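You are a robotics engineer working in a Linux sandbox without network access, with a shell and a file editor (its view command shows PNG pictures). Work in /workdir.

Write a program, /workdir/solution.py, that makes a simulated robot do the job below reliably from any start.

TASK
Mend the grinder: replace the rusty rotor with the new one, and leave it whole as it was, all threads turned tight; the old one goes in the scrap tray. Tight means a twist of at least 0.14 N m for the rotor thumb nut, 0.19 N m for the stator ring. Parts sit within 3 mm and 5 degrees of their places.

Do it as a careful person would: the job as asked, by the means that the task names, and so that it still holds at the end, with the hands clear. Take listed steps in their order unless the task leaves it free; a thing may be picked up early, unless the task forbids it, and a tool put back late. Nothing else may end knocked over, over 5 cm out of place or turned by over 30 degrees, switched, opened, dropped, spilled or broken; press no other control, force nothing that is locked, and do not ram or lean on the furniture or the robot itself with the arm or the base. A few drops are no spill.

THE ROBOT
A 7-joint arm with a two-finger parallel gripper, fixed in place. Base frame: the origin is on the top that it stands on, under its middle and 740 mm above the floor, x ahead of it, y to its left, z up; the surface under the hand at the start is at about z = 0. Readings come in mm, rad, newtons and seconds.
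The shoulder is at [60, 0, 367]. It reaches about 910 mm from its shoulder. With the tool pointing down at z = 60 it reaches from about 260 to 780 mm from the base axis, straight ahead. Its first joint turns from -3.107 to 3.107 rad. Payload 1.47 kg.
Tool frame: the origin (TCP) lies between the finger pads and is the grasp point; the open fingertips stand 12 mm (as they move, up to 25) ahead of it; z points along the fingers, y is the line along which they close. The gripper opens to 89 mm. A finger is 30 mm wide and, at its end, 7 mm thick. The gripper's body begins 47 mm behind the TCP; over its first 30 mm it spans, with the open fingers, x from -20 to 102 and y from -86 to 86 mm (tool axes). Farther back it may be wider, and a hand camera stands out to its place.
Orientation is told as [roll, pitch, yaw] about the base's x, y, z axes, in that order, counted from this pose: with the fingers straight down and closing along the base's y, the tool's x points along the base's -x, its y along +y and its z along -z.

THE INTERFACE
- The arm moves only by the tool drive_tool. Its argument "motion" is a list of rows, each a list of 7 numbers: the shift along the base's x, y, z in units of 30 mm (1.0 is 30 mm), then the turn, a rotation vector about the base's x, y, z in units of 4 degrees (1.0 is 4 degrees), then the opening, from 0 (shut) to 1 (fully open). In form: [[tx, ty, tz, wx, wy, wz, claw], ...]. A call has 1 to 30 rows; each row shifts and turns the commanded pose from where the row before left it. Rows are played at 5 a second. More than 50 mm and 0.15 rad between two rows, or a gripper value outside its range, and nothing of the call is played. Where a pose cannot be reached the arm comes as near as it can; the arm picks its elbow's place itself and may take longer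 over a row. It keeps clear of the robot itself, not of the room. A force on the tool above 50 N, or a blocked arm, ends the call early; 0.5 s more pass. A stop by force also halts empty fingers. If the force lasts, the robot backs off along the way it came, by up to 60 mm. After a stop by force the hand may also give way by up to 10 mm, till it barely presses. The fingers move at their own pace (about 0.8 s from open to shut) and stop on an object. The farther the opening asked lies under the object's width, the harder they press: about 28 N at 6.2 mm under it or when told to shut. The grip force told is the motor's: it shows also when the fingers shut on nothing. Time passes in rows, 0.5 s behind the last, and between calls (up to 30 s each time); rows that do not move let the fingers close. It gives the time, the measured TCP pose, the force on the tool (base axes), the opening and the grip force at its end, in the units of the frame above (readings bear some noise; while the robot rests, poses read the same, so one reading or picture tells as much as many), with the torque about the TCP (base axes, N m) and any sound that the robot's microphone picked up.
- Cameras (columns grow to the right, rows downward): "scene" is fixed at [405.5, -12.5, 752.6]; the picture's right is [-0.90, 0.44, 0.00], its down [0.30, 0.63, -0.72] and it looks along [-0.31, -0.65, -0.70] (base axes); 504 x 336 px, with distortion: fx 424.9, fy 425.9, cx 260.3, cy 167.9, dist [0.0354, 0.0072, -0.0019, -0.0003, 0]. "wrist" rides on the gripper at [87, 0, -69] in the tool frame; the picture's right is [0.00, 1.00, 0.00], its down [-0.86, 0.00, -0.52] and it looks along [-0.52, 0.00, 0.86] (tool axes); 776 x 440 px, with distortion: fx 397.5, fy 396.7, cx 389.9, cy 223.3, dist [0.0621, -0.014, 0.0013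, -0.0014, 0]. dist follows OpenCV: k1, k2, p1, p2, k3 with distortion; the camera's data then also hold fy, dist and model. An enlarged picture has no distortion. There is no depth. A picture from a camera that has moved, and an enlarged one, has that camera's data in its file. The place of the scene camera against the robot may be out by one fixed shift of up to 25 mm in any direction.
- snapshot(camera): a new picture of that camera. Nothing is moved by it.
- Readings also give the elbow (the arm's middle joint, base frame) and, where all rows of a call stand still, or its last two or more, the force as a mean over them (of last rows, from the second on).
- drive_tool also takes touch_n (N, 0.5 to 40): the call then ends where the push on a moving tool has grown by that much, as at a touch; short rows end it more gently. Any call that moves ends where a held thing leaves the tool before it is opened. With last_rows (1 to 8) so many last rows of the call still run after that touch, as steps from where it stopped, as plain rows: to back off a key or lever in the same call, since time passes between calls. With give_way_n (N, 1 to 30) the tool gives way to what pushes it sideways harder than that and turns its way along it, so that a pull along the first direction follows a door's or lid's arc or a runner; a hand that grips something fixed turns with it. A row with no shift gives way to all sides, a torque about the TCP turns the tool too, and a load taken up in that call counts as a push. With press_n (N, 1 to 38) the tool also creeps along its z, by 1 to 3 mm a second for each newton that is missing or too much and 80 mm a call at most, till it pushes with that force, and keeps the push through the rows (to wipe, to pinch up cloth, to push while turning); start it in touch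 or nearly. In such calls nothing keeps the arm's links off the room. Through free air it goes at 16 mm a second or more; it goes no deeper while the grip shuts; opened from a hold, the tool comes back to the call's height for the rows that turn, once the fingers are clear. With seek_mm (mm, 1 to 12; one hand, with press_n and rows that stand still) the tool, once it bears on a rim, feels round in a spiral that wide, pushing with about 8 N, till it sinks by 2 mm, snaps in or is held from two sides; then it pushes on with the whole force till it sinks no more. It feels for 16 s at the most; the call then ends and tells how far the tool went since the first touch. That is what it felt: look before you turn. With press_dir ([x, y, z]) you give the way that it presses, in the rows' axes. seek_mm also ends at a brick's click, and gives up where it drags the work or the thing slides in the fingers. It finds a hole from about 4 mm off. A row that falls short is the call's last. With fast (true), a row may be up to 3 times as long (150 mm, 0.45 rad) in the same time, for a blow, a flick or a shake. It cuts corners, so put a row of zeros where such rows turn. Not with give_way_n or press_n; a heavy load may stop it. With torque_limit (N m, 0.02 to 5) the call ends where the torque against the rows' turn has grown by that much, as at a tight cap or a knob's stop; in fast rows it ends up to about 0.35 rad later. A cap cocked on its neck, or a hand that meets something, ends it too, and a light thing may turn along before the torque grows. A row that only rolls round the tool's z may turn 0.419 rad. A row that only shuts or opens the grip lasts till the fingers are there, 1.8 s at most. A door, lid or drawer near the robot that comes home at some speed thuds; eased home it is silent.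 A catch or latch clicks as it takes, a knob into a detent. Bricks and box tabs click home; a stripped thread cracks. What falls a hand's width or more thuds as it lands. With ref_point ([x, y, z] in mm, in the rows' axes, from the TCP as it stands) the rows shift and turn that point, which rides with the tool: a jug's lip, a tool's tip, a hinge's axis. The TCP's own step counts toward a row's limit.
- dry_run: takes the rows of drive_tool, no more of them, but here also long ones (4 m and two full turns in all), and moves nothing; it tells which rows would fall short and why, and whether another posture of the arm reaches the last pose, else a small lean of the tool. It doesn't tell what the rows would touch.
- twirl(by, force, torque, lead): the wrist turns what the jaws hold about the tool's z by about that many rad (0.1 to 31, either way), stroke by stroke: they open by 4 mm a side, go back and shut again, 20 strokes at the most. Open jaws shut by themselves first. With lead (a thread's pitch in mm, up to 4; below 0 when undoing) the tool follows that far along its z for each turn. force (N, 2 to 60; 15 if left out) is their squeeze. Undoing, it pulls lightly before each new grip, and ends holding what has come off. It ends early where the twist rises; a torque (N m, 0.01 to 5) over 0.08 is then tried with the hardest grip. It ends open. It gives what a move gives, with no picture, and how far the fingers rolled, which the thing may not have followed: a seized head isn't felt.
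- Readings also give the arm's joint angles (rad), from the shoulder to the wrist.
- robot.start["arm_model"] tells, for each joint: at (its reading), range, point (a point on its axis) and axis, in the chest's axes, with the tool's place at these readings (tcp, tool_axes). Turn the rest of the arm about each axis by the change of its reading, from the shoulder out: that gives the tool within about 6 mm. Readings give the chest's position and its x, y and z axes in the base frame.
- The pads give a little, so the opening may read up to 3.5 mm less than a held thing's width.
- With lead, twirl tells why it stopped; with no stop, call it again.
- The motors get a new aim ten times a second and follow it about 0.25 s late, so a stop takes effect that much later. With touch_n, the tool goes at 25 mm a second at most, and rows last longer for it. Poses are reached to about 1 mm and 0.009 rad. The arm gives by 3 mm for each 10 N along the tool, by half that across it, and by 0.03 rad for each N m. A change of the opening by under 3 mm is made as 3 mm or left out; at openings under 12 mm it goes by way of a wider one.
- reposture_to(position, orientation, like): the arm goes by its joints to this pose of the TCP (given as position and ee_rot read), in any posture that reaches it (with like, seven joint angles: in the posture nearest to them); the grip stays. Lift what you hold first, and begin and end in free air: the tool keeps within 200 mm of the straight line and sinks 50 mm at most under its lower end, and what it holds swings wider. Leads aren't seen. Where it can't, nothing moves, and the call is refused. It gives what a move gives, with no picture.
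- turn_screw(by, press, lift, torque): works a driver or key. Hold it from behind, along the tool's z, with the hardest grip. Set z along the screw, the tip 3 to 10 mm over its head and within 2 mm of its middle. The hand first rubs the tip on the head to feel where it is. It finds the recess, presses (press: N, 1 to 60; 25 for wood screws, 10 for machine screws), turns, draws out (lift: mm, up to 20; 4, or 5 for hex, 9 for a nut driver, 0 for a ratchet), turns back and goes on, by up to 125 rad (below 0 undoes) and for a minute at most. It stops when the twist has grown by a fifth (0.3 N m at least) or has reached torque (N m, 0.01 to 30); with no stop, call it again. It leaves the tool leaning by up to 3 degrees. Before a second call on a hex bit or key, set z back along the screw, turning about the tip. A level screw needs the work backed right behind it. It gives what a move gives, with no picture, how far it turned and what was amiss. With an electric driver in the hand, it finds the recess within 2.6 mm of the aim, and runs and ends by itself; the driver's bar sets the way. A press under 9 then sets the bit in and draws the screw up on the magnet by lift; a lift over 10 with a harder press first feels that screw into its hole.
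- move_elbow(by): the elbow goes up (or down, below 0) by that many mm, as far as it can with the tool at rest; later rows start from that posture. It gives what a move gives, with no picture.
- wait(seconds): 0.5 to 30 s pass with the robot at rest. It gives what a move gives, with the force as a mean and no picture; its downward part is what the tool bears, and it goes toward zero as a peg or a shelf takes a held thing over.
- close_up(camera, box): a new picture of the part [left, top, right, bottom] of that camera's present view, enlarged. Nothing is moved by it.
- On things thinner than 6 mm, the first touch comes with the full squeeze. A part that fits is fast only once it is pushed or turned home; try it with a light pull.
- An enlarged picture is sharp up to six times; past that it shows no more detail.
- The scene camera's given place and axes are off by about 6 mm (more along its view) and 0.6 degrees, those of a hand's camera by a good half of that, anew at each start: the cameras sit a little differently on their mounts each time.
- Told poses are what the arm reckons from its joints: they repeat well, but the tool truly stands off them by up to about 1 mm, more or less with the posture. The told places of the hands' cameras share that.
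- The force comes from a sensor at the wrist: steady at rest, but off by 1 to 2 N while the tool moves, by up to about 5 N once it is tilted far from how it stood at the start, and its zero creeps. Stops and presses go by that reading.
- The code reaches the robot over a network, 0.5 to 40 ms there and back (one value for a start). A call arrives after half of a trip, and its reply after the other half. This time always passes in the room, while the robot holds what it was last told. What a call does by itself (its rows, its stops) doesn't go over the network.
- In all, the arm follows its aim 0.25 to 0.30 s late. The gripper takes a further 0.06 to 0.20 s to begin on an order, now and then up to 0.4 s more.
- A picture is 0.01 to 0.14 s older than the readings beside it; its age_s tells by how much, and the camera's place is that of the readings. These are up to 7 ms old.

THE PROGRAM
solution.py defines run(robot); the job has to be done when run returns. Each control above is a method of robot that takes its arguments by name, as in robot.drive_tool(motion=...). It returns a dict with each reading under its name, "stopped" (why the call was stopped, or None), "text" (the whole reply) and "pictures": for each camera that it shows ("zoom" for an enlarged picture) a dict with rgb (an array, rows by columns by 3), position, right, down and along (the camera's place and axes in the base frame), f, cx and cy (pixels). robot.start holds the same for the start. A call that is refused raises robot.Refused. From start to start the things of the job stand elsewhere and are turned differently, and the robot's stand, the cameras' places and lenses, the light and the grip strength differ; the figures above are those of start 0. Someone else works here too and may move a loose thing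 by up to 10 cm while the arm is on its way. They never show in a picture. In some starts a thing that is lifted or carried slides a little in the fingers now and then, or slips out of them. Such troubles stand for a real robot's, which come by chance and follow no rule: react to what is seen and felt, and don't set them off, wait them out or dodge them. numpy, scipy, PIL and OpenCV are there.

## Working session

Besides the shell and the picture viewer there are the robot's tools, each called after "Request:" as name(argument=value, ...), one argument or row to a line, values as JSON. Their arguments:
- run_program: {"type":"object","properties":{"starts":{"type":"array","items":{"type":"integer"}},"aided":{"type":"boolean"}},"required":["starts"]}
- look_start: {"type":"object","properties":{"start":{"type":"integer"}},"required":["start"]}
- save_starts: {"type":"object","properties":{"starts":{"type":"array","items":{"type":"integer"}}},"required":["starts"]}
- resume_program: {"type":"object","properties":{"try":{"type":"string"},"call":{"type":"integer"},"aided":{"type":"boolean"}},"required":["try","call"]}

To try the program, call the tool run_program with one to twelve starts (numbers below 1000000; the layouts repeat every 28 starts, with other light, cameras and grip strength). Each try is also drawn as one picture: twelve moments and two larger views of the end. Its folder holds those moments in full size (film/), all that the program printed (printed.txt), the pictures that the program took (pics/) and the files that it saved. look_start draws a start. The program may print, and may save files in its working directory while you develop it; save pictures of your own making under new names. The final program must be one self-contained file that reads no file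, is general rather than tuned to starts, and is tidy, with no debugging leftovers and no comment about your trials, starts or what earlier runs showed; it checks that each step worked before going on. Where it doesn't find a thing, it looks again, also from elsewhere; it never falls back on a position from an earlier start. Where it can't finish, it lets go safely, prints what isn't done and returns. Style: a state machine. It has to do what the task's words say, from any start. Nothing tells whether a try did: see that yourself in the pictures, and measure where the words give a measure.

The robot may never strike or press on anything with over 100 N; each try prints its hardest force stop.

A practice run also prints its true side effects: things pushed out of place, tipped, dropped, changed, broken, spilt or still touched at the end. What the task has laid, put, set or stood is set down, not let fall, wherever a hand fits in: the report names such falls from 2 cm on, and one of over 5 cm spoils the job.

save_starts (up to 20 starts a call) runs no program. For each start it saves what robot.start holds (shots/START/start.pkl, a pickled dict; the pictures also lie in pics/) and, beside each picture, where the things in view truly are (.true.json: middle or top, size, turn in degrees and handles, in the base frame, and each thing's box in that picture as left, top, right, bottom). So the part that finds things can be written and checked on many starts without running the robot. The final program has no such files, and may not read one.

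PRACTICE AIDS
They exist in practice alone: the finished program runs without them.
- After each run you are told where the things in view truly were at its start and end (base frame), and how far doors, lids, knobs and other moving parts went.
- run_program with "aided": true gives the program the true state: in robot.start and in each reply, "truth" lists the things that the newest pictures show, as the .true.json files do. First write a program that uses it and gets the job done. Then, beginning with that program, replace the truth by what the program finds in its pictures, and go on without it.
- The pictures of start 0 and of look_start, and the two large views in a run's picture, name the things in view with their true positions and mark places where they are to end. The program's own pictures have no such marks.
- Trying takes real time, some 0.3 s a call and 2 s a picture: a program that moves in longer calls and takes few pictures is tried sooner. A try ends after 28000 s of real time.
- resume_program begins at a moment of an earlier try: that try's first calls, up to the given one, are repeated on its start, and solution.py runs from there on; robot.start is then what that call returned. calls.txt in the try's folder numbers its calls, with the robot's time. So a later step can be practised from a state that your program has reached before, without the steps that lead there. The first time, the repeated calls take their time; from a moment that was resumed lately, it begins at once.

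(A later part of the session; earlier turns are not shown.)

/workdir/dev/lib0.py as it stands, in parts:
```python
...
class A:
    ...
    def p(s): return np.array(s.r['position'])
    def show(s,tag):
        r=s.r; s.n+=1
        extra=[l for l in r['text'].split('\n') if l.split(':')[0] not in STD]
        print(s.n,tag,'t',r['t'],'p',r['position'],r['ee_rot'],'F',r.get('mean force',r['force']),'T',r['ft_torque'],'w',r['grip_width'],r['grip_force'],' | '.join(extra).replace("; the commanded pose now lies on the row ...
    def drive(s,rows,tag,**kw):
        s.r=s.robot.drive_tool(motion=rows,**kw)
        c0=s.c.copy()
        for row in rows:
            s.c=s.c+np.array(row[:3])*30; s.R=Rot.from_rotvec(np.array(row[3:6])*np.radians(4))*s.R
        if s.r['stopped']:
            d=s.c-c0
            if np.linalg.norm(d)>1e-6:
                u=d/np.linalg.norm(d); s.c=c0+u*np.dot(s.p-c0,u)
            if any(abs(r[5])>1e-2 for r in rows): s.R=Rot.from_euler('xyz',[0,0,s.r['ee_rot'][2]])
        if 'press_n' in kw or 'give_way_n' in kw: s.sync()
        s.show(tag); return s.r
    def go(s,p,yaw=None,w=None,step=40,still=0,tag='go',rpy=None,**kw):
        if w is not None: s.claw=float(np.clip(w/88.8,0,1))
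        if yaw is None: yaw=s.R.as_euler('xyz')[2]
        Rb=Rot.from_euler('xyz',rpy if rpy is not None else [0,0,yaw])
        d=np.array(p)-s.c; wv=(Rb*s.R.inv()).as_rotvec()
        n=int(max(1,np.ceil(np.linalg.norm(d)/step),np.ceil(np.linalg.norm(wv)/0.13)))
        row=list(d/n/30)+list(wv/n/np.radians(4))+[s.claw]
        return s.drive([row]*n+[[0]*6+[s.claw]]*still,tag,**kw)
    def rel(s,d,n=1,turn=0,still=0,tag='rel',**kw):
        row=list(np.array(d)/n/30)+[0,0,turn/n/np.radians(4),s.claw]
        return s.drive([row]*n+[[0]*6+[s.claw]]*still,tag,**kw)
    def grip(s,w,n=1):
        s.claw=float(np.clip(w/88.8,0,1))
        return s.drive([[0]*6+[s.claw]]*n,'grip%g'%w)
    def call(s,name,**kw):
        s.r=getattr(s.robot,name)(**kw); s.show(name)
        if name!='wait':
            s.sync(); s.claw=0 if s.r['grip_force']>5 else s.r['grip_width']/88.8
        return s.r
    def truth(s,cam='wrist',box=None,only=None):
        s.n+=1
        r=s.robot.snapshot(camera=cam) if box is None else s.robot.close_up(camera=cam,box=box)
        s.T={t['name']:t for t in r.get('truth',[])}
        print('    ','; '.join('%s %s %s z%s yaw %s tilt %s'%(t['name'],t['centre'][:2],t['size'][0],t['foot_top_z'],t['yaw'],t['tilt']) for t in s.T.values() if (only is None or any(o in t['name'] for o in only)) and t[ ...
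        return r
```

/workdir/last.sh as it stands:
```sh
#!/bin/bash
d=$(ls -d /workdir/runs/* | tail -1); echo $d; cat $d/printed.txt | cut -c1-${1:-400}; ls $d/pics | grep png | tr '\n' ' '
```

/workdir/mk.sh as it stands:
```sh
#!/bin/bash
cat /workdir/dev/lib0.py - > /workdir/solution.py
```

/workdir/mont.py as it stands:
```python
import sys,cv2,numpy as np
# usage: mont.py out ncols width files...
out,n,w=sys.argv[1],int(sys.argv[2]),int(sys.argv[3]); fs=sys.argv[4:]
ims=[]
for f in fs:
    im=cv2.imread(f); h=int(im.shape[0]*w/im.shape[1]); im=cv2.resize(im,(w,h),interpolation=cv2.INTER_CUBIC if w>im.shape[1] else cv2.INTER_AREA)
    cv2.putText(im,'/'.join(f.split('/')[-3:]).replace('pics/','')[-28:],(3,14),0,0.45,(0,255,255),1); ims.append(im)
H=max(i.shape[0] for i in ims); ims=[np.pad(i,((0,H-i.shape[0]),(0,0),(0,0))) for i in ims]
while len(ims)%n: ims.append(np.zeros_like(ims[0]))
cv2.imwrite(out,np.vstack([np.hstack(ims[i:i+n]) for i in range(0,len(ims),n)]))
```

Request:
resume_program(
  try="005_start0",
  call=34,
  aided=true,
)

```text
start 0: the program ran to its end; ended at 177 s after 20 calls; force stops 0; side effects: none; picture: runs/006_start0/film.png
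truly, at the start (base frame, mm): new rotor middle [171.0, -402.0, 21.0], turned -9.0 degrees; grinder hopper middle [230.0, -525.0, 134.0], turned 90.0 degrees; hopper lid middle [230.0, -525.0, 165.0], turned 90.0 degrees; stator ring middle [230.0, -525.0, 89.0], turned 90.0 degrees; scrap top [205.0, -795.0, 13.0], turned 90.0 degrees; grinder leaflet middle [-176.0, -641.0, 133.0], turned 107.0 degrees
truly, at the end (base frame, mm): new rotor middle [171.0, -402.0, 21.0], turned -9.0 degrees; hopper lid middle [270.0, -320.0, 22.0], turned 90.0 degrees; rotor thumb nut middle [230.0, -525.0, 100.0], turned 90.0 degrees; stator ring middle [230.0, -525.0, 94.0], turned 97.0 degrees; scrap top [205.0, -795.0, 13.0], turned 90.0 degrees; colloid grinder middle [173.0, -532.0, 56.0], turned 90.0 degrees; grinder kit board middle [185.0, -525.0, 5.0], turned 90.0 degrees; scrap tray middle [205.0, -795.0, 22.0], turned 90.0 degrees; grinder leaflet middle [-176.0, -641.0, 133.0], turned 107.0 degrees
1 go t 47.5 p [229.9, -525.9, 99.8] [0.002, 0.0, 0.0] F [0.0, 0.0, -0.2] T [0.0, 0.0, -0.01] w 80.4 0.1 
2 grip0 t 49.2 p [229.7, -525.6, 99.6] [0.004, 0.0, 0.0] F [-0.09, 0.23, 0.13] T [-0.04, 0.0, -0.02] w 58.0 27.7 
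3 rel t 50.0 p [229.7, -525.6, 99.6] [0.004, 0.0, 0.016] F [0.5, 0.5, 0.3] T [0.0, 0.0, -0.35] w 58.0 27.9 
4 rel t 50.8 p [229.7, -525.6, 99.6] [0.004, 0.0, 0.049] F [0.8, 0.5, 0.1] T [-0.06, 0.07, -0.35] w 58.0 27.5 
5 rel t 51.5 p [229.7, -525.6, 99.7] [0.004, 0.0, 0.075] F [0.8, 0.0, 0.0] T [0.03, 0.05, -0.36] w 58.0 28.0 
6 rel t 52.3 p [229.7, -525.6, 99.7] [0.004, 0.0, 0.112] F [0.2, 0.4, 0.0] T [-0.02, 0.01, -0.35] w 58.0 27.8 
     stator ring [230.0, -525.0] 58.0 z[59.0, 119.0] yaw 96.0 tilt 0
8 grip70 t 53.3 p [229.7, -525.6, 99.6] [0.004, 0.0, 0.121] F [0.09, 0.18, -0.11] T [0.0, 0.02, 0.0] w 69.6 0.0 
9 twirl t 64.3 p [229.7, -525.4, 100.2] [0.004, -0.002, -3.027] F [0.18, 0.08, -0.01] T [-0.01, 0.01, -0.01] w 72.8 0.0 fingers rolled: -3.142 | strokes: 2
     stator ring [230.0, -525.0] 58.0 z[60.0, 120.0] yaw -84.0 tilt 0
11 twirl t 86.8 p [229.5, -525.3, 100.8] [0.002, 0.0, -3.025] F [-0.05, 0.15, -0.22] T [-0.04, -0.01, -0.01] w 72.8 0.1 fingers rolled: -3.142 | strokes: 3
     stator ring [230.0, -525.0] 58.0 z[61.0, 121.0] yaw 96.0 tilt 0
13 twirl t 109.0 p [229.9, -525.5, 101.2] [-0.007, 0.002, -3.018] F [-0.31, -0.3, -0.43] T [0.03, -0.07, -0.02] w 72.4 0.1 fingers rolled: -3.142 | strokes: 3
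     stator ring [230.0, -525.0] 58.0 z[61.0, 121.0] yaw -84.0 tilt 0
15 twirl t 131.6 p [229.5, -525.5, 101.3] [-0.005, 0.0, -3.009] F [-0.1, 0.3, -0.14] T [-0.04, 0.0, 0.0] w 72.4 0.1 fingers rolled: -3.142 | strokes: 3
     stator ring [230.0, -525.0] 58.0 z[62.0, 122.0] yaw 96.0 tilt 0
17 twirl t 154.1 p [230.5, -525.1, 101.7] [-0.011, -0.003, -3.007] F [0.38, 0.21, 0.12] T [-0.01, 0.05, -0.02] w 72.4 0.0 fingers rolled: -3.142 | strokes: 3
     stator ring [230.0, -525.0] 58.0 z[63.0, 123.0] yaw -83.0 tilt 0
19 twirl t 177.1 p [229.6, -525.4, 102.7] [-0.016, -0.002, -3.007] F [0.05, 0.02, -0.22] T [0.0, -0.02, -0.02] w 72.8 0.1 fingers rolled: -3.142 | strokes: 3
     stator ring [230.0, -525.0] 58.0 z[64.0, 124.0] yaw 97.0 tilt 0
```

```bash
cd /workdir; ./mk.sh <<'E'
def run(robot):
    a=A(robot)
    G=np.array([230,-525.])
    print(a.r['joint angles'])
    for i in range(3):
        a.call('twirl',by=-20,lead=-1.5,force=30,torque=1.0)
        print(a.r['joint angles'])
        a.truth(only=['ring'])
        if a.r['grip_force']>5: break
    if a.r['grip_force']>5:
        a.rel([0,0,10],n=5,still=2,touch_n=10)
        a.truth(only=['ring'])
        a.rel([0,0,50],n=10,still=2,touch_n=10)
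        a.truth(only=['ring'])
        a.truth('scene',[185,160,290,260],only=['ring'])
E
```

```text
(no output)
```

Request:
resume_program(
  try="006_start0",
  call=54,
  aided=true,
)

```text
start 0: the program ran to its end; ended at 374 s after 6 calls; force stops 0; side effects: none; picture: runs/007_start0/film.png
truly, at the start (base frame, mm): new rotor middle [171.0, -402.0, 21.0], turned -9.0 degrees; grinder hopper middle [230.0, -525.0, 134.0], turned 90.0 degrees; hopper lid middle [230.0, -525.0, 165.0], turned 90.0 degrees; stator ring middle [230.0, -525.0, 89.0], turned 90.0 degrees; scrap top [205.0, -795.0, 13.0], turned 90.0 degrees; grinder leaflet middle [-176.0, -641.0, 133.0], turned 107.0 degrees
truly, at the end (base frame, mm): new rotor middle [171.0, -402.0, 21.0], turned -9.0 degrees; hopper lid middle [270.0, -320.0, 22.0], turned 90.0 degrees; rotor thumb nut middle [230.0, -525.0, 100.0], turned 90.0 degrees; stator ring middle [230.0, -525.0, 94.0], turned -156.0 degrees; colloid grinder middle [173.0, -532.0, 56.0], turned 90.0 degrees; grinder kit board middle [185.0, -525.0, 5.0], turned 90.0 degrees; scrap tray middle [205.0, -795.0, 22.0], turned 90.0 degrees; grinder leaflet middle [-176.0, -641.0, 133.0], turned 107.0 degrees
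[-1.388, 0.618, 0.138, 1.88, -0.127, 0.668, -1.309]
1 twirl t 245.0 p [229.6, -525.8, 105.6] [-0.005, -0.003, -1.081] F [-0.23, -0.03, 0.2] T [0.01, -0.04, -0.01] w 72.4 0.0 fingers rolled: -14.486 | strokes: 6
[-1.644, 0.648, 0.414, 1.888, -0.403, 0.684, -3.051]
     stator ring [230.0, -525.0] 58.0 z[64.0, 124.0] yaw -154.0 tilt 0
3 twirl t 308.6 p [229.4, -524.0, 108.1] [0.002, -0.007, -1.082] F [-0.16, -0.16, -0.33] T [0.0, -0.01, -0.02] w 72.4 0.1 fingers rolled: -12.566 | strokes: 5
[-1.634, 0.632, 0.4, 1.901, -0.374, 0.674, -3.07]
     stator ring [230.0, -525.0] 58.0 z[64.0, 124.0] yaw -155.0 tilt 0
5 twirl t 373.8 p [228.9, -524.8, 110.7] [0.005, -0.014, -1.088] F [-0.06, -0.56, -0.36] T [0.07, 0.0, -0.01] w 72.4 0.0 fingers rolled: -12.566 | strokes: 5
[-1.663, 0.632, 0.428, 1.902, -0.389, 0.675, -3.058]
     stator ring [230.0, -525.0] 58.0 z[64.0, 124.0] yaw -156.0 tilt 0
```

```bash
cd /workdir; tail -3 runs/006_start0/calls.txt
```

```text
52 154.1 s snapshot
53 177.1 s twirl
54 177.2 s snapshot
```

```bash
cd /workdir; ./mk.sh <<'E'
def run(robot):
    a=A(robot)
    G=np.array([230,-525.])
    a.go([*G,105],-1.08)
    a.grip(0,n=2)
    for i in range(4):
        a.rel([0,0,1],still=2,touch_n=10)
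    a.truth(only=['ring'])
    a.rel([0,0,10],n=5,still=2,touch_n=10)
    a.truth(only=['ring'])
    if a.r['stopped']: return
    a.rel([0,0,45],n=10,still=2,touch_n=10)
    a.truth(only=['ring'])
    a.truth('scene',[185,160,290,260],only=['ring'])
    P=[270,-640]
    a.go([*G,170],0)
    a.go([*P,170],0); a.go([*P,65]); a.rel([0,0,-30],n=15,touch_n=3); a.grip(80); a.rel([0,0,50],n=2)
    a.truth(only=['ring'])
    a.go([*P,170],0,w=50); a.go([*G,170]); a.truth(only=['ring']); a.go([*G,125]); a.truth(only=['ring'])
    a.truth('scene',[195,200,255,250],only=['nut'])
E
```

```text
(no output)
```

Request:
resume_program(
  try="007_start0",
  call=55,
  aided=true,
)

```text
start 0: the program ran to its end; ended at 269 s after 25 calls; force stops 1, the hardest at 50 N; side effects: none; picture: runs/008_start0/film.png
truly, at the start (base frame, mm): new rotor middle [171.0, -402.0, 21.0], turned -9.0 degrees; grinder hopper middle [230.0, -525.0, 134.0], turned 90.0 degrees; hopper lid middle [230.0, -525.0, 165.0], turned 90.0 degrees; stator ring middle [230.0, -525.0, 89.0], turned 90.0 degrees; scrap top [205.0, -795.0, 13.0], turned 90.0 degrees; grinder leaflet middle [-176.0, -641.0, 133.0], turned 107.0 degrees
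truly, at the end (base frame, mm): new rotor middle [171.0, -402.0, 21.0], turned -9.0 degrees; hopper lid middle [270.0, -320.0, 22.0], turned 90.0 degrees; rotor thumb nut middle [230.0, -525.0, 100.0], turned 90.0 degrees; stator ring middle [230.0, -525.0, 94.0], turned -141.0 degrees; scrap top [205.0, -795.0, 13.0], turned 90.0 degrees; colloid grinder middle [173.0, -532.0, 56.0], turned 90.0 degrees; grinder kit board middle [185.0, -525.0, 5.0], turned 90.0 degrees; scrap tray middle [205.0, -795.0, 22.0], turned 90.0 degrees; grinder leaflet middle [-176.0, -641.0, 133.0], turned 107.0 degrees
.8 p [230.0, -524.8, 118.3] [0.002, 0.002, -1.081] F [0.04, 0.03, -3.42] T [-0.02, 0.0, -0.02] w 58.0 27.6 
     stator ring [231.0, -525.0] 58.0 z[77.0, 137.0] yaw -154.0 tilt 0
10 rel t 256.8 p [230.4, -525.1, 163.7] [0.002, 0.002, -1.081] F [-0.13, 0.14, -3.83] T [-0.04, -0.01, -0.02] w 58.0 27.5 
     stator ring [231.0, -525.0] 58.0 z[122.0, 182.0] yaw -154.0 tilt 0
     stator ring [231.0, -525.0] 58.0 z[122.0, 182.0] yaw -154.0 tilt 0
13 go t 259.3 p [230.9, -524.3, 167.0] [0.0, 0.002, -0.593] F [0.2, -0.1, -3.7] T [0.0, 0.03, -0.02] w 58.0 27.8 out of reach, approached as far as the arm can: row 5 (row 5: joint 7 at its end (1 is at the shoulder); short by 1.0 mm and 0.122 rad)
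14 go t 260.2 p [234.6, -532.8, 167.0] [-0.004, 0.002, -0.602] F [-0.5, 0.2, -3.5] T [-0.03, -0.08, -0.01] w 58.0 27.8 out of reach, approached as far as the arm can: row 1 (row 1: joint 7 at its end (1 is at the shoulder); short by 21.0 mm and 0.017 rad)
15 go t 261.7 p [240.5, -532.2, 80.0] [0.0, -0.002, -0.598] F [0.3, -0.6, -2.0] T [0.21, -0.12, -0.06] w 56.4 22.3 stops so far: 1, the hardest at 50 N | stopped in row 3: the force on the tool passed its limit at 50 N (the readings are from after the stop); the commanded pose is now the measured one
16 rel t 262.7 p [240.6, -532.0, 80.2] [-0.007, -0.002, -0.595] F [-0.1, -0.5, -2.1] T [0.05, -0.08, -0.02] w 56.4 22.1 stops so far: 1, the hardest at 50 N | stopped in row 2: touch
17 grip80 t 264.6 p [239.5, -532.6, 80.1] [-0.007, -0.002, -0.595] F [-0.22, -0.18, -0.18] T [0.03, -0.02, -0.02] w 79.6 0.1 stops so far: 1, the hardest at 50 N
18 rel t 265.6 p [239.0, -532.4, 129.8] [-0.007, -0.002, -0.595] F [-0.1, -0.2, 0.1] T [0.04, -0.03, -0.01] w 79.6 0.1 stops so far: 1, the hardest at 50 N
     stator ring [230.0, -525.0] 58.0 z[64.0, 124.0] yaw -141.0 tilt 0
20 go t 266.9 p [239.4, -533.0, 170.4] [-0.007, -0.002, -0.595] F [0.3, -0.3, 0.1] T [0.05, 0.04, -0.01] w 49.6 0.1 stops so far: 1, the hardest at 50 N
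21 go t 268.3 p [199.6, -417.1, 170.2] [-0.009, -0.005, -0.595] F [-0.3, -0.1, 0.1] T [0.03, -0.05, -0.02] w 49.6 0.0 stops so far: 1, the hardest at 50 N
     stator ring [230.0, -525.0] 58.0 z[64.0, 124.0] yaw -141.0 tilt 0
23 go t 269.3 p [199.2, -417.7, 125.1] [-0.005, -0.002, -0.595] F [0.2, 0.0, 0.1] T [0.01, 0.03, -0.01] w 49.6 0.0 stops so far: 1, the hardest at 50 N
     stator ring [230.0, -525.0] 58.0 z[64.0, 124.0] yaw -141.0 tilt 0
     rotor thumb nut [230.0, -525.0] 24.0 z[93.0, 107.0] yaw 90.0 tilt 0
```

```bash
cd /workdir; ./last.sh 10 | tail -1
```

```text
082_wrist.png 084_wrist.png 086_wrist.png 087_zoom.png 095_wrist.png 098_wrist.png 100_wrist.png 101_zoom.png 
```

```bash
cd /workdir; python3 - <<'E'
s=open('dev/lib0.py').read()
s=s.replace("        s.show(tag); return s.r\n    def go","        s.show(tag)\n        if 'out of reach' in s.r['text'] or 'passed its limit' in s.r['text']: raise RuntimeError('short')\n        return s.r\n    def roll(s,j7,rate=0.41,dz=0,**kw):\n        ang=s.r['joint angles'][6]-j7; n=int(np.ceil(abs(ang)/rate))\n        return s.rel([0,0,dz],n=n,turn=ang,tag='roll',**kw)\n    def go")
s=s.replace("'w',r['grip_width']","'j7',r['joint angles'][6],'w',r['grip_width']")
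open('dev/lib0.py','w').write(s)
E
./mk.sh <<'E'
def undo(a,wopen,name,n=8):
    for i in range(n):
        a.roll(2.7)
        a.grip(0)
        a.roll(-2.7)
        a.rel([0,0,3],n=3,still=2,touch_n=8)
        a.truth(only=[name])
        if not a.r['stopped'] and a.r['mean force'][2]>-5: return True
        a.grip(wopen)
        a.rel([0,0,-1.5 if not a.r['stopped'] else -1])
def run(robot):
    a=A(robot)
    G=np.array([230,-525.])
    a.go([*G,100],0,step=20,touch_n=5)
    a.grip(68)
    if not undo(a,68,'ring'): return
    a.rel([0,0,55],n=10,still=2,touch_n=10)
    a.truth(only=['ring'])
    a.roll(1.9)
    P=[270,-640]
    a.go([*P,165]); a.go([*P,65]); a.rel([0,0,-30],n=15,touch_n=3); a.grip(80); a.rel([0,0,50],n=2)
    a.truth(only=['ring'])
    a.go([*P,170],0,w=50); a.go([*G,170]); a.truth(only=['ring']); a.go([*G,130]); a.truth(only=['ring'])
    a.truth('scene',[195,200,255,250],only=['nut'])
E
```

```text
(no output)
```

Request:
resume_program(
  try="005_start0",
  call=34,
  aided=true,
)

```text
start 0: the program crashed; ended at 61 s after 11 calls; force stops 1, the hardest at 50 N; side effects: wc stator is still touched; picture: runs/009_start0/film.png
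truly, at the start (base frame, mm): new rotor middle [171.0, -402.0, 21.0], turned -9.0 degrees; grinder hopper middle [230.0, -525.0, 134.0], turned 90.0 degrees; hopper lid middle [230.0, -525.0, 165.0], turned 90.0 degrees; stator ring middle [230.0, -525.0, 89.0], turned 90.0 degrees; scrap top [205.0, -795.0, 13.0], turned 90.0 degrees; grinder leaflet middle [-176.0, -641.0, 133.0], turned 107.0 degrees
truly, at the end (base frame, mm): new rotor middle [171.0, -402.0, 21.0], turned -9.0 degrees; grinder hopper middle [270.0, -240.0, 34.0], turned 90.0 degrees; hopper lid middle [270.0, -320.0, 22.0], turned 90.0 degrees; rotor thumb nut middle [243.0, -568.0, 100.0], turned 76.0 degrees; stator ring middle [243.0, -568.0, 90.0], turned 170.0 degrees; colloid grinder middle [186.0, -561.0, 56.0], turned 76.0 degrees; grinder kit board middle [185.0, -525.0, 5.0], turned 90.0 degrees; scrap tray middle [205.0, -795.0, 22.0], turned 90.0 degrees; grinder leaflet middle [-176.0, -641.0, 133.0], turned 107.0 degrees
1 go t 47.6 p [229.8, -525.9, 99.9] [0.002, 0.0, 0.0] F [-0.1, 0.2, -0.2] T [-0.02, -0.03, 0.0] j7 2.072 w 80.4 0.1 
2 grip68 t 48.5 p [229.7, -525.8, 99.8] [0.002, 0.0, 0.0] F [-0.08, 0.02, -0.26] T [0.01, -0.02, -0.01] j7 2.072 w 68.4 0.0 
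3 roll t 49.5 p [230.4, -525.2, 100.0] [0.003, -0.002, -0.632] F [-0.1, 0.1, -0.6] T [-0.01, -0.02, 0.0] j7 2.634 w 68.4 0.0 
4 grip0 t 51.2 p [229.8, -525.5, 100.4] [0.002, -0.002, -0.63] F [0.09, -0.02, -0.05] T [0.01, 0.03, -0.06] j7 2.632 w 57.6 28.3 
5 roll t 54.5 p [229.8, -525.6, 101.1] [0.0, -0.004, -1.576] F [-2.1, 3.0, 2.4] T [0.11, -0.15, -0.03] j7 -2.185 w 57.6 28.0 
6 rel t 56.1 p [229.7, -525.6, 101.2] [0.005, -0.004, -1.58] F [1.65, -1.25, -4.77] T [-0.05, -0.01, 0.03] j7 -2.183 w 57.6 28.3 
     stator ring [230.0, -525.0] 58.0 z[60.0, 120.0] yaw 36.0 tilt 0
8 rel t 57.1 p [229.8, -525.6, 101.4] [0.002, -0.003, -1.581] F [-1.1, 1.7, 0.2] T [0.08, -0.51, -0.02] j7 -2.182 w 57.6 27.4 stopped in row 2: touch
     stator ring [230.0, -525.0] 58.0 z[60.0, 120.0] yaw 36.0 tilt 0
10 roll t 60.0 p [230.0, -525.1, 100.6] [0.002, 0.0, 0.622] F [-0.8, 4.6, -1.4] T [-0.37, -0.3, 0.03] j7 1.541 w 57.6 27.8 
11 go t 61.1 p [240.0, -570.4, 105.8] [0.012, -0.004, 0.609] F [3.3, -8.3, -6.0] T [-0.2, 0.13, -0.08] j7 1.504 w 56.0 27.2 stops so far: 1, the hardest at 50 N | stopped in row 4: the force on the tool passed its limit at 50 N (the readings are from after the stop); the commanded pose is now the measured one
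Traceback (most recent call last):
  File "solution.py", line 78, in run
    a.go([*P,165]); a.go([*P,65]); a.rel([0,0,-30],n=15,touch_n=3); a.grip(80); a.rel([0,0,50],n=2)
    ~~~~^^^^^^^^^^
  File "solution.py", line 40, in go
    return s.drive([row]*n+[[0]*6+[s.claw]]*still,tag,**kw)
           ~~~~~~~^^^^^^^^^^^^^^^^^^^^^^^^^^^^^^^^^^^^^^^^^
  File "solution.py", line 28, in drive
    if 'out of reach' in s.r['text'] or 'passed its limit' in s.r['text']: raise RuntimeError('short')
                                                                           ^^^^^^^^^^^^^^^^^^^^^^^^^^^
RuntimeError: short
```

```bash
cd /workdir; ./last.sh
```

```text
/workdir/runs/009_start0
1 go t 47.6 p [229.8, -525.9, 99.9] [0.002, 0.0, 0.0] F [-0.1, 0.2, -0.2] T [-0.02, -0.03, 0.0] j7 2.072 w 80.4 0.1 
2 grip68 t 48.5 p [229.7, -525.8, 99.8] [0.002, 0.0, 0.0] F [-0.08, 0.02, -0.26] T [0.01, -0.02, -0.01] j7 2.072 w 68.4 0.0 
3 roll t 49.5 p [230.4, -525.2, 100.0] [0.003, -0.002, -0.632] F [-0.1, 0.1, -0.6] T [-0.01, -0.02, 0.0] j7 2.634 w 68.4 0.0 
4 grip0 t 51.2 p [229.8, -525.5, 100.4] [0.002, -0.002, -0.63] F [0.09, -0.02, -0.05] T [0.01, 0.03, -0.06] j7 2.632 w 57.6 28.3 
5 roll t 54.5 p [229.8, -525.6, 101.1] [0.0, -0.004, -1.576] F [-2.1, 3.0, 2.4] T [0.11, -0.15, -0.03] j7 -2.185 w 57.6 28.0 
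6 rel t 56.1 p [229.7, -525.6, 101.2] [0.005, -0.004, -1.58] F [1.65, -1.25, -4.77] T [-0.05, -0.01, 0.03] j7 -2.183 w 57.6 28.3 
     stator ring [230.0, -525.0] 58.0 z[60.0, 120.0] yaw 36.0 tilt 0
8 rel t 57.1 p [229.8, -525.6, 101.4] [0.002, -0.003, -1.581] F [-1.1, 1.7, 0.2] T [0.08, -0.51, -0.02] j7 -2.182 w 57.6 27.4 stopped in row 2: touch
     stator ring [230.0, -525.0] 58.0 z[60.0, 120.0] yaw 36.0 tilt 0
10 roll t 60.0 p [230.0, -525.1, 100.6] [0.002, 0.0, 0.622] F [-0.8, 4.6, -1.4] T [-0.37, -0.3, 0.03] j7 1.541 w 57.6 27.8 
11 go t 61.1 p [240.0, -570.4, 105.8] [0.012, -0.004, 0.609] F [3.3, -8.3, -6.0] T [-0.2, 0.13, -0.08] j7 1.504 w 56.0 27.2 stops so far: 1, the hardest at 50 N | stopped in row 4: the force on the tool passed its limit at 50 N (the readings are from after the stop); the commanded pose is now the measured one
Traceback (most recent call last):
  File "solution.py", line 78, in run
    a.go([*P,165]); a.go([*P,65]); a.rel([0,0,-30],n=15,touch_n=3); a.grip(80); a.rel([0,0,50],n=2)
    ~~~~^^^^^^^^^^
  File "solution.py", line 40, in go
    return s.drive([row]*n+[[0]*6+[s.claw]]*still,tag,**kw)
           ~~~~~~~^^^^^^^^^^^^^^^^^^^^^^^^^^^^^^^^^^^^^^^^^
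  File "solution.py", line 28, in drive
    if 'out of reach' in s.r['text'] or 'passed its limit' in s.r['text']: raise RuntimeError('short')
                                                                           ^^^^^^^^^^^^^^^^^^^^^^^^^^^
RuntimeError: short
052_wrist.png 054_wrist.png 
```

```bash
cd /workdir; cat >> dev/lib0.py <<'E'
def undo(a,wopen,name,z,n=8):
    for i in range(n):
        a.roll(2.7)
        a.grip(0)
        a.roll(-2.9)
        z0=a.p[2]
        a.rel([0,0,7],n=5,touch_n=9)
        if a.p[2]-z0>3: return True
        a.truth(only=[name])
        a.grip(wopen)
        a.go([*a.c[:2],z+(i+1)*1.0])
    raise RuntimeError('not free')
E
./mk.sh <<'E'
def run(robot):
    a=A(robot)
    G=np.array([230,-525.])
    a.go([*G,100],0,step=20,touch_n=5)
    a.grip(68)
    undo(a,68,'ring',100)
    a.rel([0,0,52],n=10,still=2,touch_n=10)
    assert not a.r['stopped']
    a.truth(only=['ring'])
    a.roll(1.9)
    P=[270,-640]
    a.go([*P,165]); a.go([*P,65]); a.rel([0,0,-30],n=15,touch_n=3); a.grip(80); a.rel([0,0,50],n=2)
    a.truth(only=['ring'])
    a.go([*P,170],0,w=50); a.go([*G,170]); a.truth(only=['ring']); a.go([*G,135]); a.truth(only=['ring'])
    a.truth('scene',[195,200,255,250],only=['nut'])
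    a.go([*G,120],0,w=34,step=20,touch_n=5)
    undo(a,34,'nut',120)
    a.rel([0,0,20],n=5,still=2,touch_n=10)
    assert not a.r['stopped']
    a.truth(only=['nut'])
    a.roll(1.9)
    P=[310,-420]
    a.go([*P,150],0); a.go([*P,50]); a.rel([0,0,-30],n=15,touch_n=3); a.grip(50); a.rel([0,0,50],n=2)
    a.truth(only=['nut'])
    a.go([*P,150],0,w=60); a.go([*G,150]); a.truth(only=['rusty'])
    a.go([*G,99],0,step=20,touch_n=5)
    a.grip(0); a.truth(only=['rusty'])
    a.rel([0,0,45],n=15,still=2,touch_n=15)
    a.truth(only=['rusty'])
    a.truth('scene',[195,190,255,250],only=['rusty'])
E
```

```text
(no output)
```

Request:
resume_program(
  try="005_start0",
  call=34,
  aided=true,
)

```text
start 0: the program ran to its end; ended at 222 s after 114 calls; force stops 0; side effects: wc worn is still touched; picture: runs/010_start0/film.png
truly, at the start (base frame, mm): new rotor middle [171.0, -402.0, 21.0], turned -9.0 degrees; grinder hopper middle [230.0, -525.0, 134.0], turned 90.0 degrees; hopper lid middle [230.0, -525.0, 165.0], turned 90.0 degrees; stator ring middle [230.0, -525.0, 89.0], turned 90.0 degrees; scrap top [205.0, -795.0, 13.0], turned 90.0 degrees; grinder leaflet middle [-176.0, -641.0, 133.0], turned 107.0 degrees
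truly, at the end (base frame, mm): new rotor middle [171.0, -402.0, 21.0], turned -9.0 degrees; hopper lid middle [270.0, -320.0, 22.0], turned 90.0 degrees; rotor thumb nut middle [310.0, -421.0, 16.0], turned 24.0 degrees; stator ring middle [271.0, -641.0, 39.0], turned -40.0 degrees; rusty rotor middle [230.0, -525.0, 126.0], turned 90.0 degrees; colloid grinder middle [173.0, -532.0, 56.0], turned 90.0 degrees; grinder kit board middle [185.0, -525.0, 5.0], turned 90.0 degrees; scrap tray middle [205.0, -795.0, 22.0], turned 90.0 degrees; grinder leaflet middle [-176.0, -641.0, 133.0], turned 107.0 degrees
34.0 0.0 
93 roll t 190.6 p [229.1, -525.4, 127.7] [-0.002, -0.004, -0.183] F [-0.2, -0.2, -0.2] T [0.02, -0.03, -0.02] j7 2.232 w 34.0 0.0 
94 grip0 t 191.8 p [229.2, -525.4, 127.6] [-0.002, -0.003, -0.175] F [0.06, -0.52, -0.11] T [0.03, 0.0, -0.02] j7 2.225 w 23.6 27.7 
95 roll t 195.1 p [229.2, -525.6, 127.5] [0.002, 0.0, -1.335] F [-0.2, 0.2, 0.7] T [-0.02, -0.03, -0.02] j7 -2.431 w 23.6 27.9 
96 rel t 196.6 p [229.3, -525.3, 134.4] [0.0, 0.0, -1.334] F [-0.4, 0.0, -0.6] T [0.0, -0.07, -0.02] j7 -2.438 w 23.6 28.0 
97 rel t 199.4 p [229.7, -525.3, 155.5] [0.002, 0.0, -1.334] F [-0.07, -0.22, -0.73] T [0.05, -0.02, -0.02] j7 -2.456 w 23.6 28.0 
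     rotor thumb nut [230.0, -525.0] 24.0 z[129.0, 143.0] yaw -53.0 tilt 0
99 roll t 202.4 p [229.7, -525.2, 154.7] [-0.002, 0.0, 0.593] F [0.3, 0.2, -0.4] T [-0.02, 0.04, -0.02] j7 1.534 w 23.6 28.6 
100 go t 204.7 p [309.4, -421.1, 150.0] [0.004, -0.005, 0.007] F [0.0, -0.2, -0.2] T [0.02, -0.02, -0.02] j7 2.283 w 23.6 27.2 
101 go t 206.7 p [309.2, -421.0, 50.1] [-0.002, 0.002, 0.007] F [-0.2, -0.3, -0.8] T [0.03, -0.03, -0.01] j7 2.417 w 23.6 28.1 
102 rel t 209.1 p [309.5, -421.0, 36.0] [-0.002, 0.002, 0.007] F [-0.1, -0.1, 0.6] T [0.05, -0.02, -0.02] j7 2.426 w 23.6 28.3 stopped in row 10: touch
103 grip50 t 210.3 p [310.0, -420.5, 35.8] [-0.002, 0.002, 0.007] F [0.07, -0.05, 0.13] T [-0.01, 0.0, -0.02] j7 2.428 w 49.6 0.1 
104 rel t 211.2 p [309.5, -420.4, 85.4] [-0.002, 0.002, 0.007] F [0.2, 0.0, -0.5] T [0.01, 0.04, -0.02] j7 2.363 w 49.6 0.1 
     rotor thumb nut [310.0, -421.0] 24.0 z[9.0, 23.0] yaw 24.0 tilt 0
106 go t 212.2 p [309.9, -419.6, 149.6] [-0.002, 0.0, 0.005] F [0.0, -0.3, -0.6] T [0.05, 0.0, -0.03] j7 2.297 w 59.6 0.1 
107 go t 213.7 p [229.8, -525.2, 150.0] [0.0, 0.002, 0.007] F [-0.3, -0.2, -0.3] T [0.01, -0.04, -0.01] j7 2.07 w 59.6 0.1 
     rusty rotor [230.0, -525.0] 40.0 z[69.0, 93.0] yaw 90.0 tilt 0
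109 go t 216.4 p [230.2, -525.7, 98.9] [-0.002, 0.002, 0.007] F [0.2, -0.1, 0.1] T [0.01, 0.02, -0.01] j7 2.094 w 59.6 0.0 
110 grip0 t 218.1 p [230.5, -525.4, 99.0] [-0.002, 0.002, 0.007] F [0.24, 0.0, 0.13] T [0.02, 0.01, -0.01] j7 2.094 w 40.0 27.4 
     rusty rotor [230.0, -525.0] 40.0 z[69.0, 93.0] yaw 90.0 tilt 0
112 rel t 222.1 p [229.8, -525.6, 144.0] [-0.002, 0.002, 0.007] F [0.15, 0.09, -2.39] T [-0.02, 0.01, -0.02] j7 2.073 w 40.0 27.1 
     rusty rotor [230.0, -525.0] 40.0 z[114.0, 138.0] yaw 90.0 tilt 0
     rusty rotor [230.0, -525.0] 40.0 z[114.0, 138.0] yaw 90.0 tilt 0
```

```bash
cd /workdir; ./last.sh | grep -v "grip68\|grip34\| go t"
```

```text
/workdir/runs/010_start0
3 roll t 49.6 p [229.5, -525.7, 100.3] [-0.005, -0.002, -0.628] F [-0.4, 0.0, -0.3] T [0.01, -0.07, -0.01] j7 2.639 w 68.4 0.0 
4 grip0 t 51.3 p [230.2, -525.8, 100.1] [-0.005, -0.002, -0.628] F [0.33, 0.09, 0.03] T [-0.03, 0.0, 0.04] j7 2.639 w 57.6 29.0 
5 roll t 54.7 p [229.8, -525.8, 101.0] [-0.002, 0.0, -1.373] F [-0.1, 2.5, 3.0] T [0.14, -0.41, -0.02] j7 -2.379 w 57.6 28.1 
6 rel t 56.1 p [229.7, -525.8, 101.0] [-0.002, 0.0, -1.373] F [0.0, 0.1, 0.6] T [0.24, -0.57, -0.03] j7 -2.379 w 57.6 27.3 stopped in row 5: touch
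     stator ring [230.0, -525.0] 58.0 z[60.0, 120.0] yaw 48.0 tilt 0
10 roll t 61.1 p [229.9, -525.7, 101.0] [0.0, -0.004, -0.174] F [-0.1, 0.0, -0.1] T [-0.03, 0.0, 0.0] j7 2.239 w 68.4 0.1 
11 grip0 t 62.8 p [230.1, -525.5, 101.1] [0.0, -0.004, -0.173] F [-0.07, 0.4, 0.12] T [0.0, -0.1, -0.01] j7 2.238 w 58.0 27.6 
12 roll t 65.9 p [230.0, -525.6, 101.7] [0.0, -0.003, -1.311] F [0.0, 2.2, 2.2] T [0.07, -0.3, 0.04] j7 -2.438 w 58.0 27.6 
13 rel t 67.5 p [230.0, -525.6, 101.8] [0.0, -0.003, -1.314] F [-1.0, 1.1, 0.5] T [0.17, -0.63, 0.0] j7 -2.436 w 58.0 27.9 stopped in row 5: touch
     stator ring [230.0, -525.0] 58.0 z[62.0, 122.0] yaw -18.0 tilt 0
17 roll t 72.6 p [229.8, -525.5, 101.7] [-0.005, -0.004, -0.173] F [0.3, -0.1, -0.3] T [0.01, 0.03, -0.01] j7 2.238 w 67.7 0.0 
18 grip0 t 74.1 p [229.8, -525.1, 101.8] [-0.005, -0.002, -0.173] F [-0.19, 0.19, -0.41] T [-0.03, 0.03, -0.02] j7 2.238 w 57.2 28.4 
19 roll t 77.2 p [229.8, -525.3, 102.8] [-0.004, -0.002, -1.307] F [0.7, 0.4, -0.2] T [-0.06, 0.42, 0.0] j7 -2.44 w 57.2 28.0 
20 rel t 78.8 p [229.8, -525.3, 102.9] [-0.003, 0.0, -1.311] F [-2.4, 0.8, -0.4] T [0.13, -0.51, -0.04] j7 -2.436 w 57.2 28.0 stopped in row 5: touch
     stator ring [230.0, -525.0] 58.0 z[63.0, 123.0] yaw -84.0 tilt 0
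24 roll t 83.7 p [229.5, -525.2, 102.7] [0.001, 0.002, -0.173] F [0.0, 0.2, 0.1] T [-0.04, 0.0, -0.01] j7 2.241 w 68.0 0.0 
25 grip0 t 85.4 p [229.6, -525.4, 102.7] [0.002, 0.004, -0.168] F [0.15, 0.01, 0.23] T [-0.02, 0.09, -0.03] j7 2.238 w 56.4 28.0 
26 roll t 88.7 p [229.8, -525.8, 103.1] [0.002, -0.004, -1.309] F [0.0, 0.8, 0.0] T [-0.01, 0.03, -0.01] j7 -2.442 w 56.0 27.5 
27 rel t 90.2 p [229.9, -525.1, 109.3] [0.002, -0.004, -1.311] F [-0.1, 0.6, -4.1] T [-0.1, 0.0, -0.01] j7 -2.443 w 56.0 26.9 
28 rel t 93.3 p [229.8, -525.5, 162.0] [0.0, -0.004, -1.311] F [-0.16, 0.03, -3.62] T [0.0, 0.01, -0.01] j7 -2.477 w 56.0 27.2 
     stator ring [230.0, -525.0] 58.0 z[122.0, 182.0] yaw -150.0 tilt 0
30 roll t 96.1 p [229.8, -525.6, 162.3] [0.0, -0.002, 0.599] F [-0.1, -0.4, -3.6] T [0.03, -0.03, -0.01] j7 1.513 w 56.0 27.5 
33 rel t 103.2 p [270.4, -641.5, 48.8] [0.0, -0.002, 0.599] F [0.4, 0.1, -2.6] T [0.01, 0.0, -0.02] j7 1.487 w 56.0 27.1 stopped in row 12: touch
34 grip80 t 104.3 p [270.4, -643.3, 49.7] [-0.005, 0.0, 0.599] F [0.71, -2.63, -1.75] T [-0.11, -0.05, -0.01] j7 1.489 w 79.2 0.0 
35 rel t 106.1 p [269.5, -641.1, 97.4] [0.0, -0.002, 0.599] F [-0.1, 0.1, 0.0] T [-0.02, -0.02, -0.01] j7 1.477 w 79.6 0.0 
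     stator ring [271.0, -641.0] 58.0 z[9.0, 69.0] yaw -40.0 tilt 0
     stator ring [271.0, -641.0] 58.0 z[9.0, 69.0] yaw -40.0 tilt 0
     stator ring [271.0, -641.0] 58.0 z[9.0, 69.0] yaw -40.0 tilt 0
     rotor thumb nut [230.0, -525.0] 24.0 z[93.0, 107.0] yaw 90.0 tilt 0
44 roll t 113.8 p [229.9, -525.0, 118.4] [0.0, -0.004, -0.63] F [-0.1, -0.3, -0.1] T [0.03, -0.03, -0.01] j7 2.639 w 33.5 0.0 
45 grip0 t 114.9 p [230.0, -525.7, 118.8] [0.001, -0.004, -0.628] F [0.43, 0.58, 0.36] T [0.03, -0.03, -0.01] j7 2.637 w 23.6 28.2 
46 roll t 118.3 p [229.9, -525.8, 119.4] [-0.002, -0.004, -1.377] F [0.9, 1.7, 2.2] T [0.06, 0.04, 0.0] j7 -2.384 w 23.6 28.1 
47 rel t 119.9 p [229.9, -525.8, 119.4] [-0.002, -0.004, -1.38] F [1.1, 0.0, -0.4] T [0.04, 0.02, 0.0] j7 -2.382 w 23.6 27.9 stopped in row 5: touch
     rotor thumb nut [230.0, -525.0] 24.0 z[94.0, 108.0] yaw 47.0 tilt 0
51 roll t 125.0 p [230.0, -525.9, 121.2] [0.0, -0.005, -0.183] F [0.2, 0.0, 0.1] T [-0.01, 0.03, -0.02] j7 2.239 w 33.5 0.0 
52 grip0 t 126.2 p [230.2, -525.3, 121.5] [0.002, -0.004, -0.181] F [0.01, 0.43, 0.13] T [-0.03, 0.0, -0.02] j7 2.238 w 24.0 27.9 
53 roll t 129.3 p [229.9, -525.6, 122.0] [0.0, -0.003, -1.323] F [-0.1, 1.9, 2.4] T [0.05, 0.03, -0.01] j7 -2.436 w 24.0 28.0 
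54 rel t 130.9 p [229.9, -525.5, 122.0] [-0.002, -0.005, -1.325] F [0.5, 0.0, -0.4] T [0.04, 0.01, 0.01] j7 -2.436 w 24.0 28.6 stopped in row 5: touch
     rotor thumb nut [230.0, -525.0] 24.0 z[95.0, 109.0] yaw -19.0 tilt 0
58 roll t 136.0 p [229.6, -525.6, 123.2] [0.002, -0.002, -0.182] F [-0.2, 0.3, 0.0] T [-0.06, -0.04, 0.0] j7 2.234 w 34.0 0.1 
59 grip0 t 137.2 p [230.0, -525.7, 121.9] [0.002, -0.002, -0.18] F [-0.06, -0.09, -0.16] T [-0.01, 0.0, -0.02] j7 2.234 w 23.6 27.9 
60 roll t 140.3 p [229.7, -525.6, 122.5] [-0.002, -0.004, -1.329] F [0.3, 0.9, -0.2] T [0.07, 0.03, 0.01] j7 -2.433 w 23.6 27.9 
61 rel t 141.8 p [229.7, -525.6, 122.5] [-0.003, -0.004, -1.33] F [0.1, 0.1, -0.1] T [0.07, -0.02, 0.01] j7 -2.431 w 23.6 28.3 stopped in row 5: touch
     rotor thumb nut [230.0, -525.0] 24.0 z[96.0, 110.0] yaw -85.0 tilt 0
65 roll t 146.7 p [229.5, -524.8, 123.0] [-0.002, -0.003, -0.185] F [-0.1, 0.2, -0.5] T [-0.02, -0.02, -0.02] j7 2.239 w 33.5 0.2 
66 grip0 t 147.9 p [229.7, -525.1, 123.1] [-0.002, -0.004, -0.174] F [-0.04, -0.22, -0.1] T [-0.02, -0.04, -0.03] j7 2.231 w 23.2 27.8 
67 roll t 151.0 p [229.7, -525.0, 123.9] [-0.002, -0.004, -1.326] F [-0.5, 1.8, 2.4] T [0.05, 0.01, -0.01] j7 -2.435 w 23.2 27.6 
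68 rel t 152.5 p [229.7, -525.0, 124.0] [-0.002, -0.004, -1.328] F [0.2, 0.0, -0.3] T [0.02, -0.02, 0.01] j7 -2.435 w 23.2 27.8 stopped in row 5: touch
     rotor thumb nut [230.0, -525.0] 24.0 z[97.0, 111.0] yaw -151.0 tilt 0
72 roll t 157.8 p [229.7, -525.4, 124.3] [-0.002, -0.002, -0.183] F [0.0, -0.5, 0.1] T [0.06, 0.0, -0.03] j7 2.241 w 34.4 0.1 
73 grip0 t 159.0 p [229.8, -525.2, 123.7] [-0.002, -0.002, -0.185] F [-0.17, -0.27, -0.01] T [0.09, -0.05, -0.03] j7 2.243 w 23.6 28.0 
74 roll t 162.1 p [229.8, -525.3, 124.4] [-0.002, 0.0, -1.318] F [0.2, 0.3, -0.6] T [0.09, -0.02, -0.02] j7 -2.445 w 23.6 28.5 
75 rel t 163.6 p [229.8, -525.3, 124.4] [-0.002, -0.002, -1.32] F [0.0, -0.1, -0.6] T [0.09, -0.05, 0.0] j7 -2.445 w 23.6 27.7 stopped in row 5: touch
     rotor thumb nut [230.0, -525.0] 24.0 z[98.0, 112.0] yaw 144.0 tilt 0
79 roll t 168.7 p [228.9, -525.3, 125.0] [0.0, 0.0, -0.187] F [-1.2, 0.3, -0.6] T [-0.02, -0.11, -0.01] j7 2.234 w 33.5 0.1 
80 grip0 t 169.9 p [229.2, -525.2, 124.5] [0.0, 0.002, -0.185] F [-0.01, 0.79, 0.33] T [0.04, -0.03, -0.03] j7 2.236 w 24.0 28.3 
81 roll t 173.0 p [229.6, -524.7, 125.2] [0.0, 0.0, -1.321] F [0.7, 3.3, 0.4] T [0.06, 0.0, -0.04] j7 -2.442 w 24.0 28.7 
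82 rel t 174.5 p [229.6, -524.7, 125.2] [0.0, 0.0, -1.326] F [0.5, 1.7, 0.2] T [0.04, -0.01, 0.01] j7 -2.438 w 24.0 27.5 stopped in row 5: touch
     rotor thumb nut [230.0, -525.0] 24.0 z[99.0, 113.0] yaw 79.0 tilt 0
86 roll t 179.8 p [229.6, -525.4, 126.6] [0.0, -0.005, -0.188] F [-0.2, 0.1, -0.1] T [-0.01, -0.03, -0.02] j7 2.241 w 34.0 0.0 
87 grip0 t 180.9 p [230.4, -525.6, 126.7] [0.0, -0.002, -0.185] F [1.04, -0.85, 0.32] T [0.02, 0.02, -0.01] j7 2.243 w 24.0 28.0 
88 roll t 184.1 p [229.8, -525.9, 127.3] [-0.004, -0.003, -1.326] F [0.5, -1.4, 2.2] T [-0.07, 0.06, 0.0] j7 -2.435 w 24.0 28.4 
89 rel t 185.7 p [229.8, -525.9, 127.3] [-0.003, -0.002, -1.33] F [0.5, -0.8, 0.0] T [-0.08, 0.02, -0.01] j7 -2.435 w 24.0 28.1 stopped in row 5: touch
     rotor thumb nut [230.0, -525.0] 24.0 z[100.0, 114.0] yaw 13.0 tilt 0
93 roll t 190.6 p [229.1, -525.4, 127.7] [-0.002, -0.004, -0.183] F [-0.2, -0.2, -0.2] T [0.02, -0.03, -0.02] j7 2.232 w 34.0 0.0 
94 grip0 t 191.8 p [229.2, -525.4, 127.6] [-0.002, -0.003, -0.175] F [0.06, -0.52, -0.11] T [0.03, 0.0, -0.02] j7 2.225 w 23.6 27.7 
95 roll t 195.1 p [229.2, -525.6, 127.5] [0.002, 0.0, -1.335] F [-0.2, 0.2, 0.7] T [-0.02, -0.03, -0.02] j7 -2.431 w 23.6 27.9 
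96 rel t 196.6 p [229.3, -525.3, 134.4] [0.0, 0.0, -1.334] F [-0.4, 0.0, -0.6] T [0.0, -0.07, -0.02] j7 -2.438 w 23.6 28.0 
97 rel t 199.4 p [229.7, -525.3, 155.5] [0.002, 0.0, -1.334] F [-0.07, -0.22, -0.73] T [0.05, -0.02, -0.02] j7 -2.456 w 23.6 28.0 
     rotor thumb nut [230.0, -525.0] 24.0 z[129.0, 143.0] yaw -53.0 tilt 0
99 roll t 202.4 p [229.7, -525.2, 154.7] [-0.002, 0.0, 0.593] F [0.3, 0.2, -0.4] T [-0.02, 0.04, -0.02] j7 1.534 w 23.6 28.6 
102 rel t 209.1 p [309.5, -421.0, 36.0] [-0.002, 0.002, 0.007] F [-0.1, -0.1, 0.6] T [0.05, -0.02, -0.02] j7 2.426 w 23.6 28.3 stopped in row 10: touch
103 grip50 t 210.3 p [310.0, -420.5, 35.8] [-0.002, 0.002, 0.007] F [0.07, -0.05, 0.13] T [-0.01, 0.0, -0.02] j7 2.428 w 49.6 0.1 
104 rel t 211.2 p [309.5, -420.4, 85.4] [-0.002, 0.002, 0.007] F [0.2, 0.0, -0.5] T [0.01, 0.04, -0.02] j7 2.363 w 49.6 0.1 
     rotor thumb nut [310.0, -421.0] 24.0 z[9.0, 23.0] yaw 24.0 tilt 0
     rusty rotor [230.0, -525.0] 40.0 z[69.0, 93.0] yaw 90.0 tilt 0
110 grip0 t 218.1 p [230.5, -525.4, 99.0] [-0.002, 0.002, 0.007] F [0.24, 0.0, 0.13] T [0.02, 0.01, -0.01] j7 2.094 w 40.0 27.4 
     rusty rotor [230.0, -525.0] 40.0 z[69.0, 93.0] yaw 90.0 tilt 0
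112 rel t 222.1 p [229.8, -525.6, 144.0] [-0.002, 0.002, 0.007] F [0.15, 0.09, -2.39] T [-0.02, 0.01, -0.02] j7 2.073 w 40.0 27.1 
     rusty rotor [230.0, -525.0] 40.0 z[114.0, 138.0] yaw 90.0 tilt 0
     rusty rotor [230.0, -525.0] 40.0 z[114.0, 138.0] yaw 90.0 tilt 0
052_wrist.png 061_wrist.png 070_wrist.png 080_wrist.png 089_wrist.png 092_wrist.png 094_wrist.png 095_zoom.png 103_wrist.png 111_wrist.png 120_wrist.png 128_wrist.png 136_wrist.png 144_wrist.png 152_wrist.png 161_wrist.png 169_wrist.png 173_wrist.png 176_wrist.png 178_wrist.png 179_zoom.png 
```

```bash
cd /workdir; P=runs/010_start0/pics; python3 mont.py /tmp/a.png 3 660 $P/080_wrist.png $P/089_wrist.png $P/094_wrist.png $P/095_zoom.png $P/161_wrist.png $P/169_wrist.png $P/173_wrist.png $P/178_wrist.png $P/179_zoom.png
```

```text
(no output)
```

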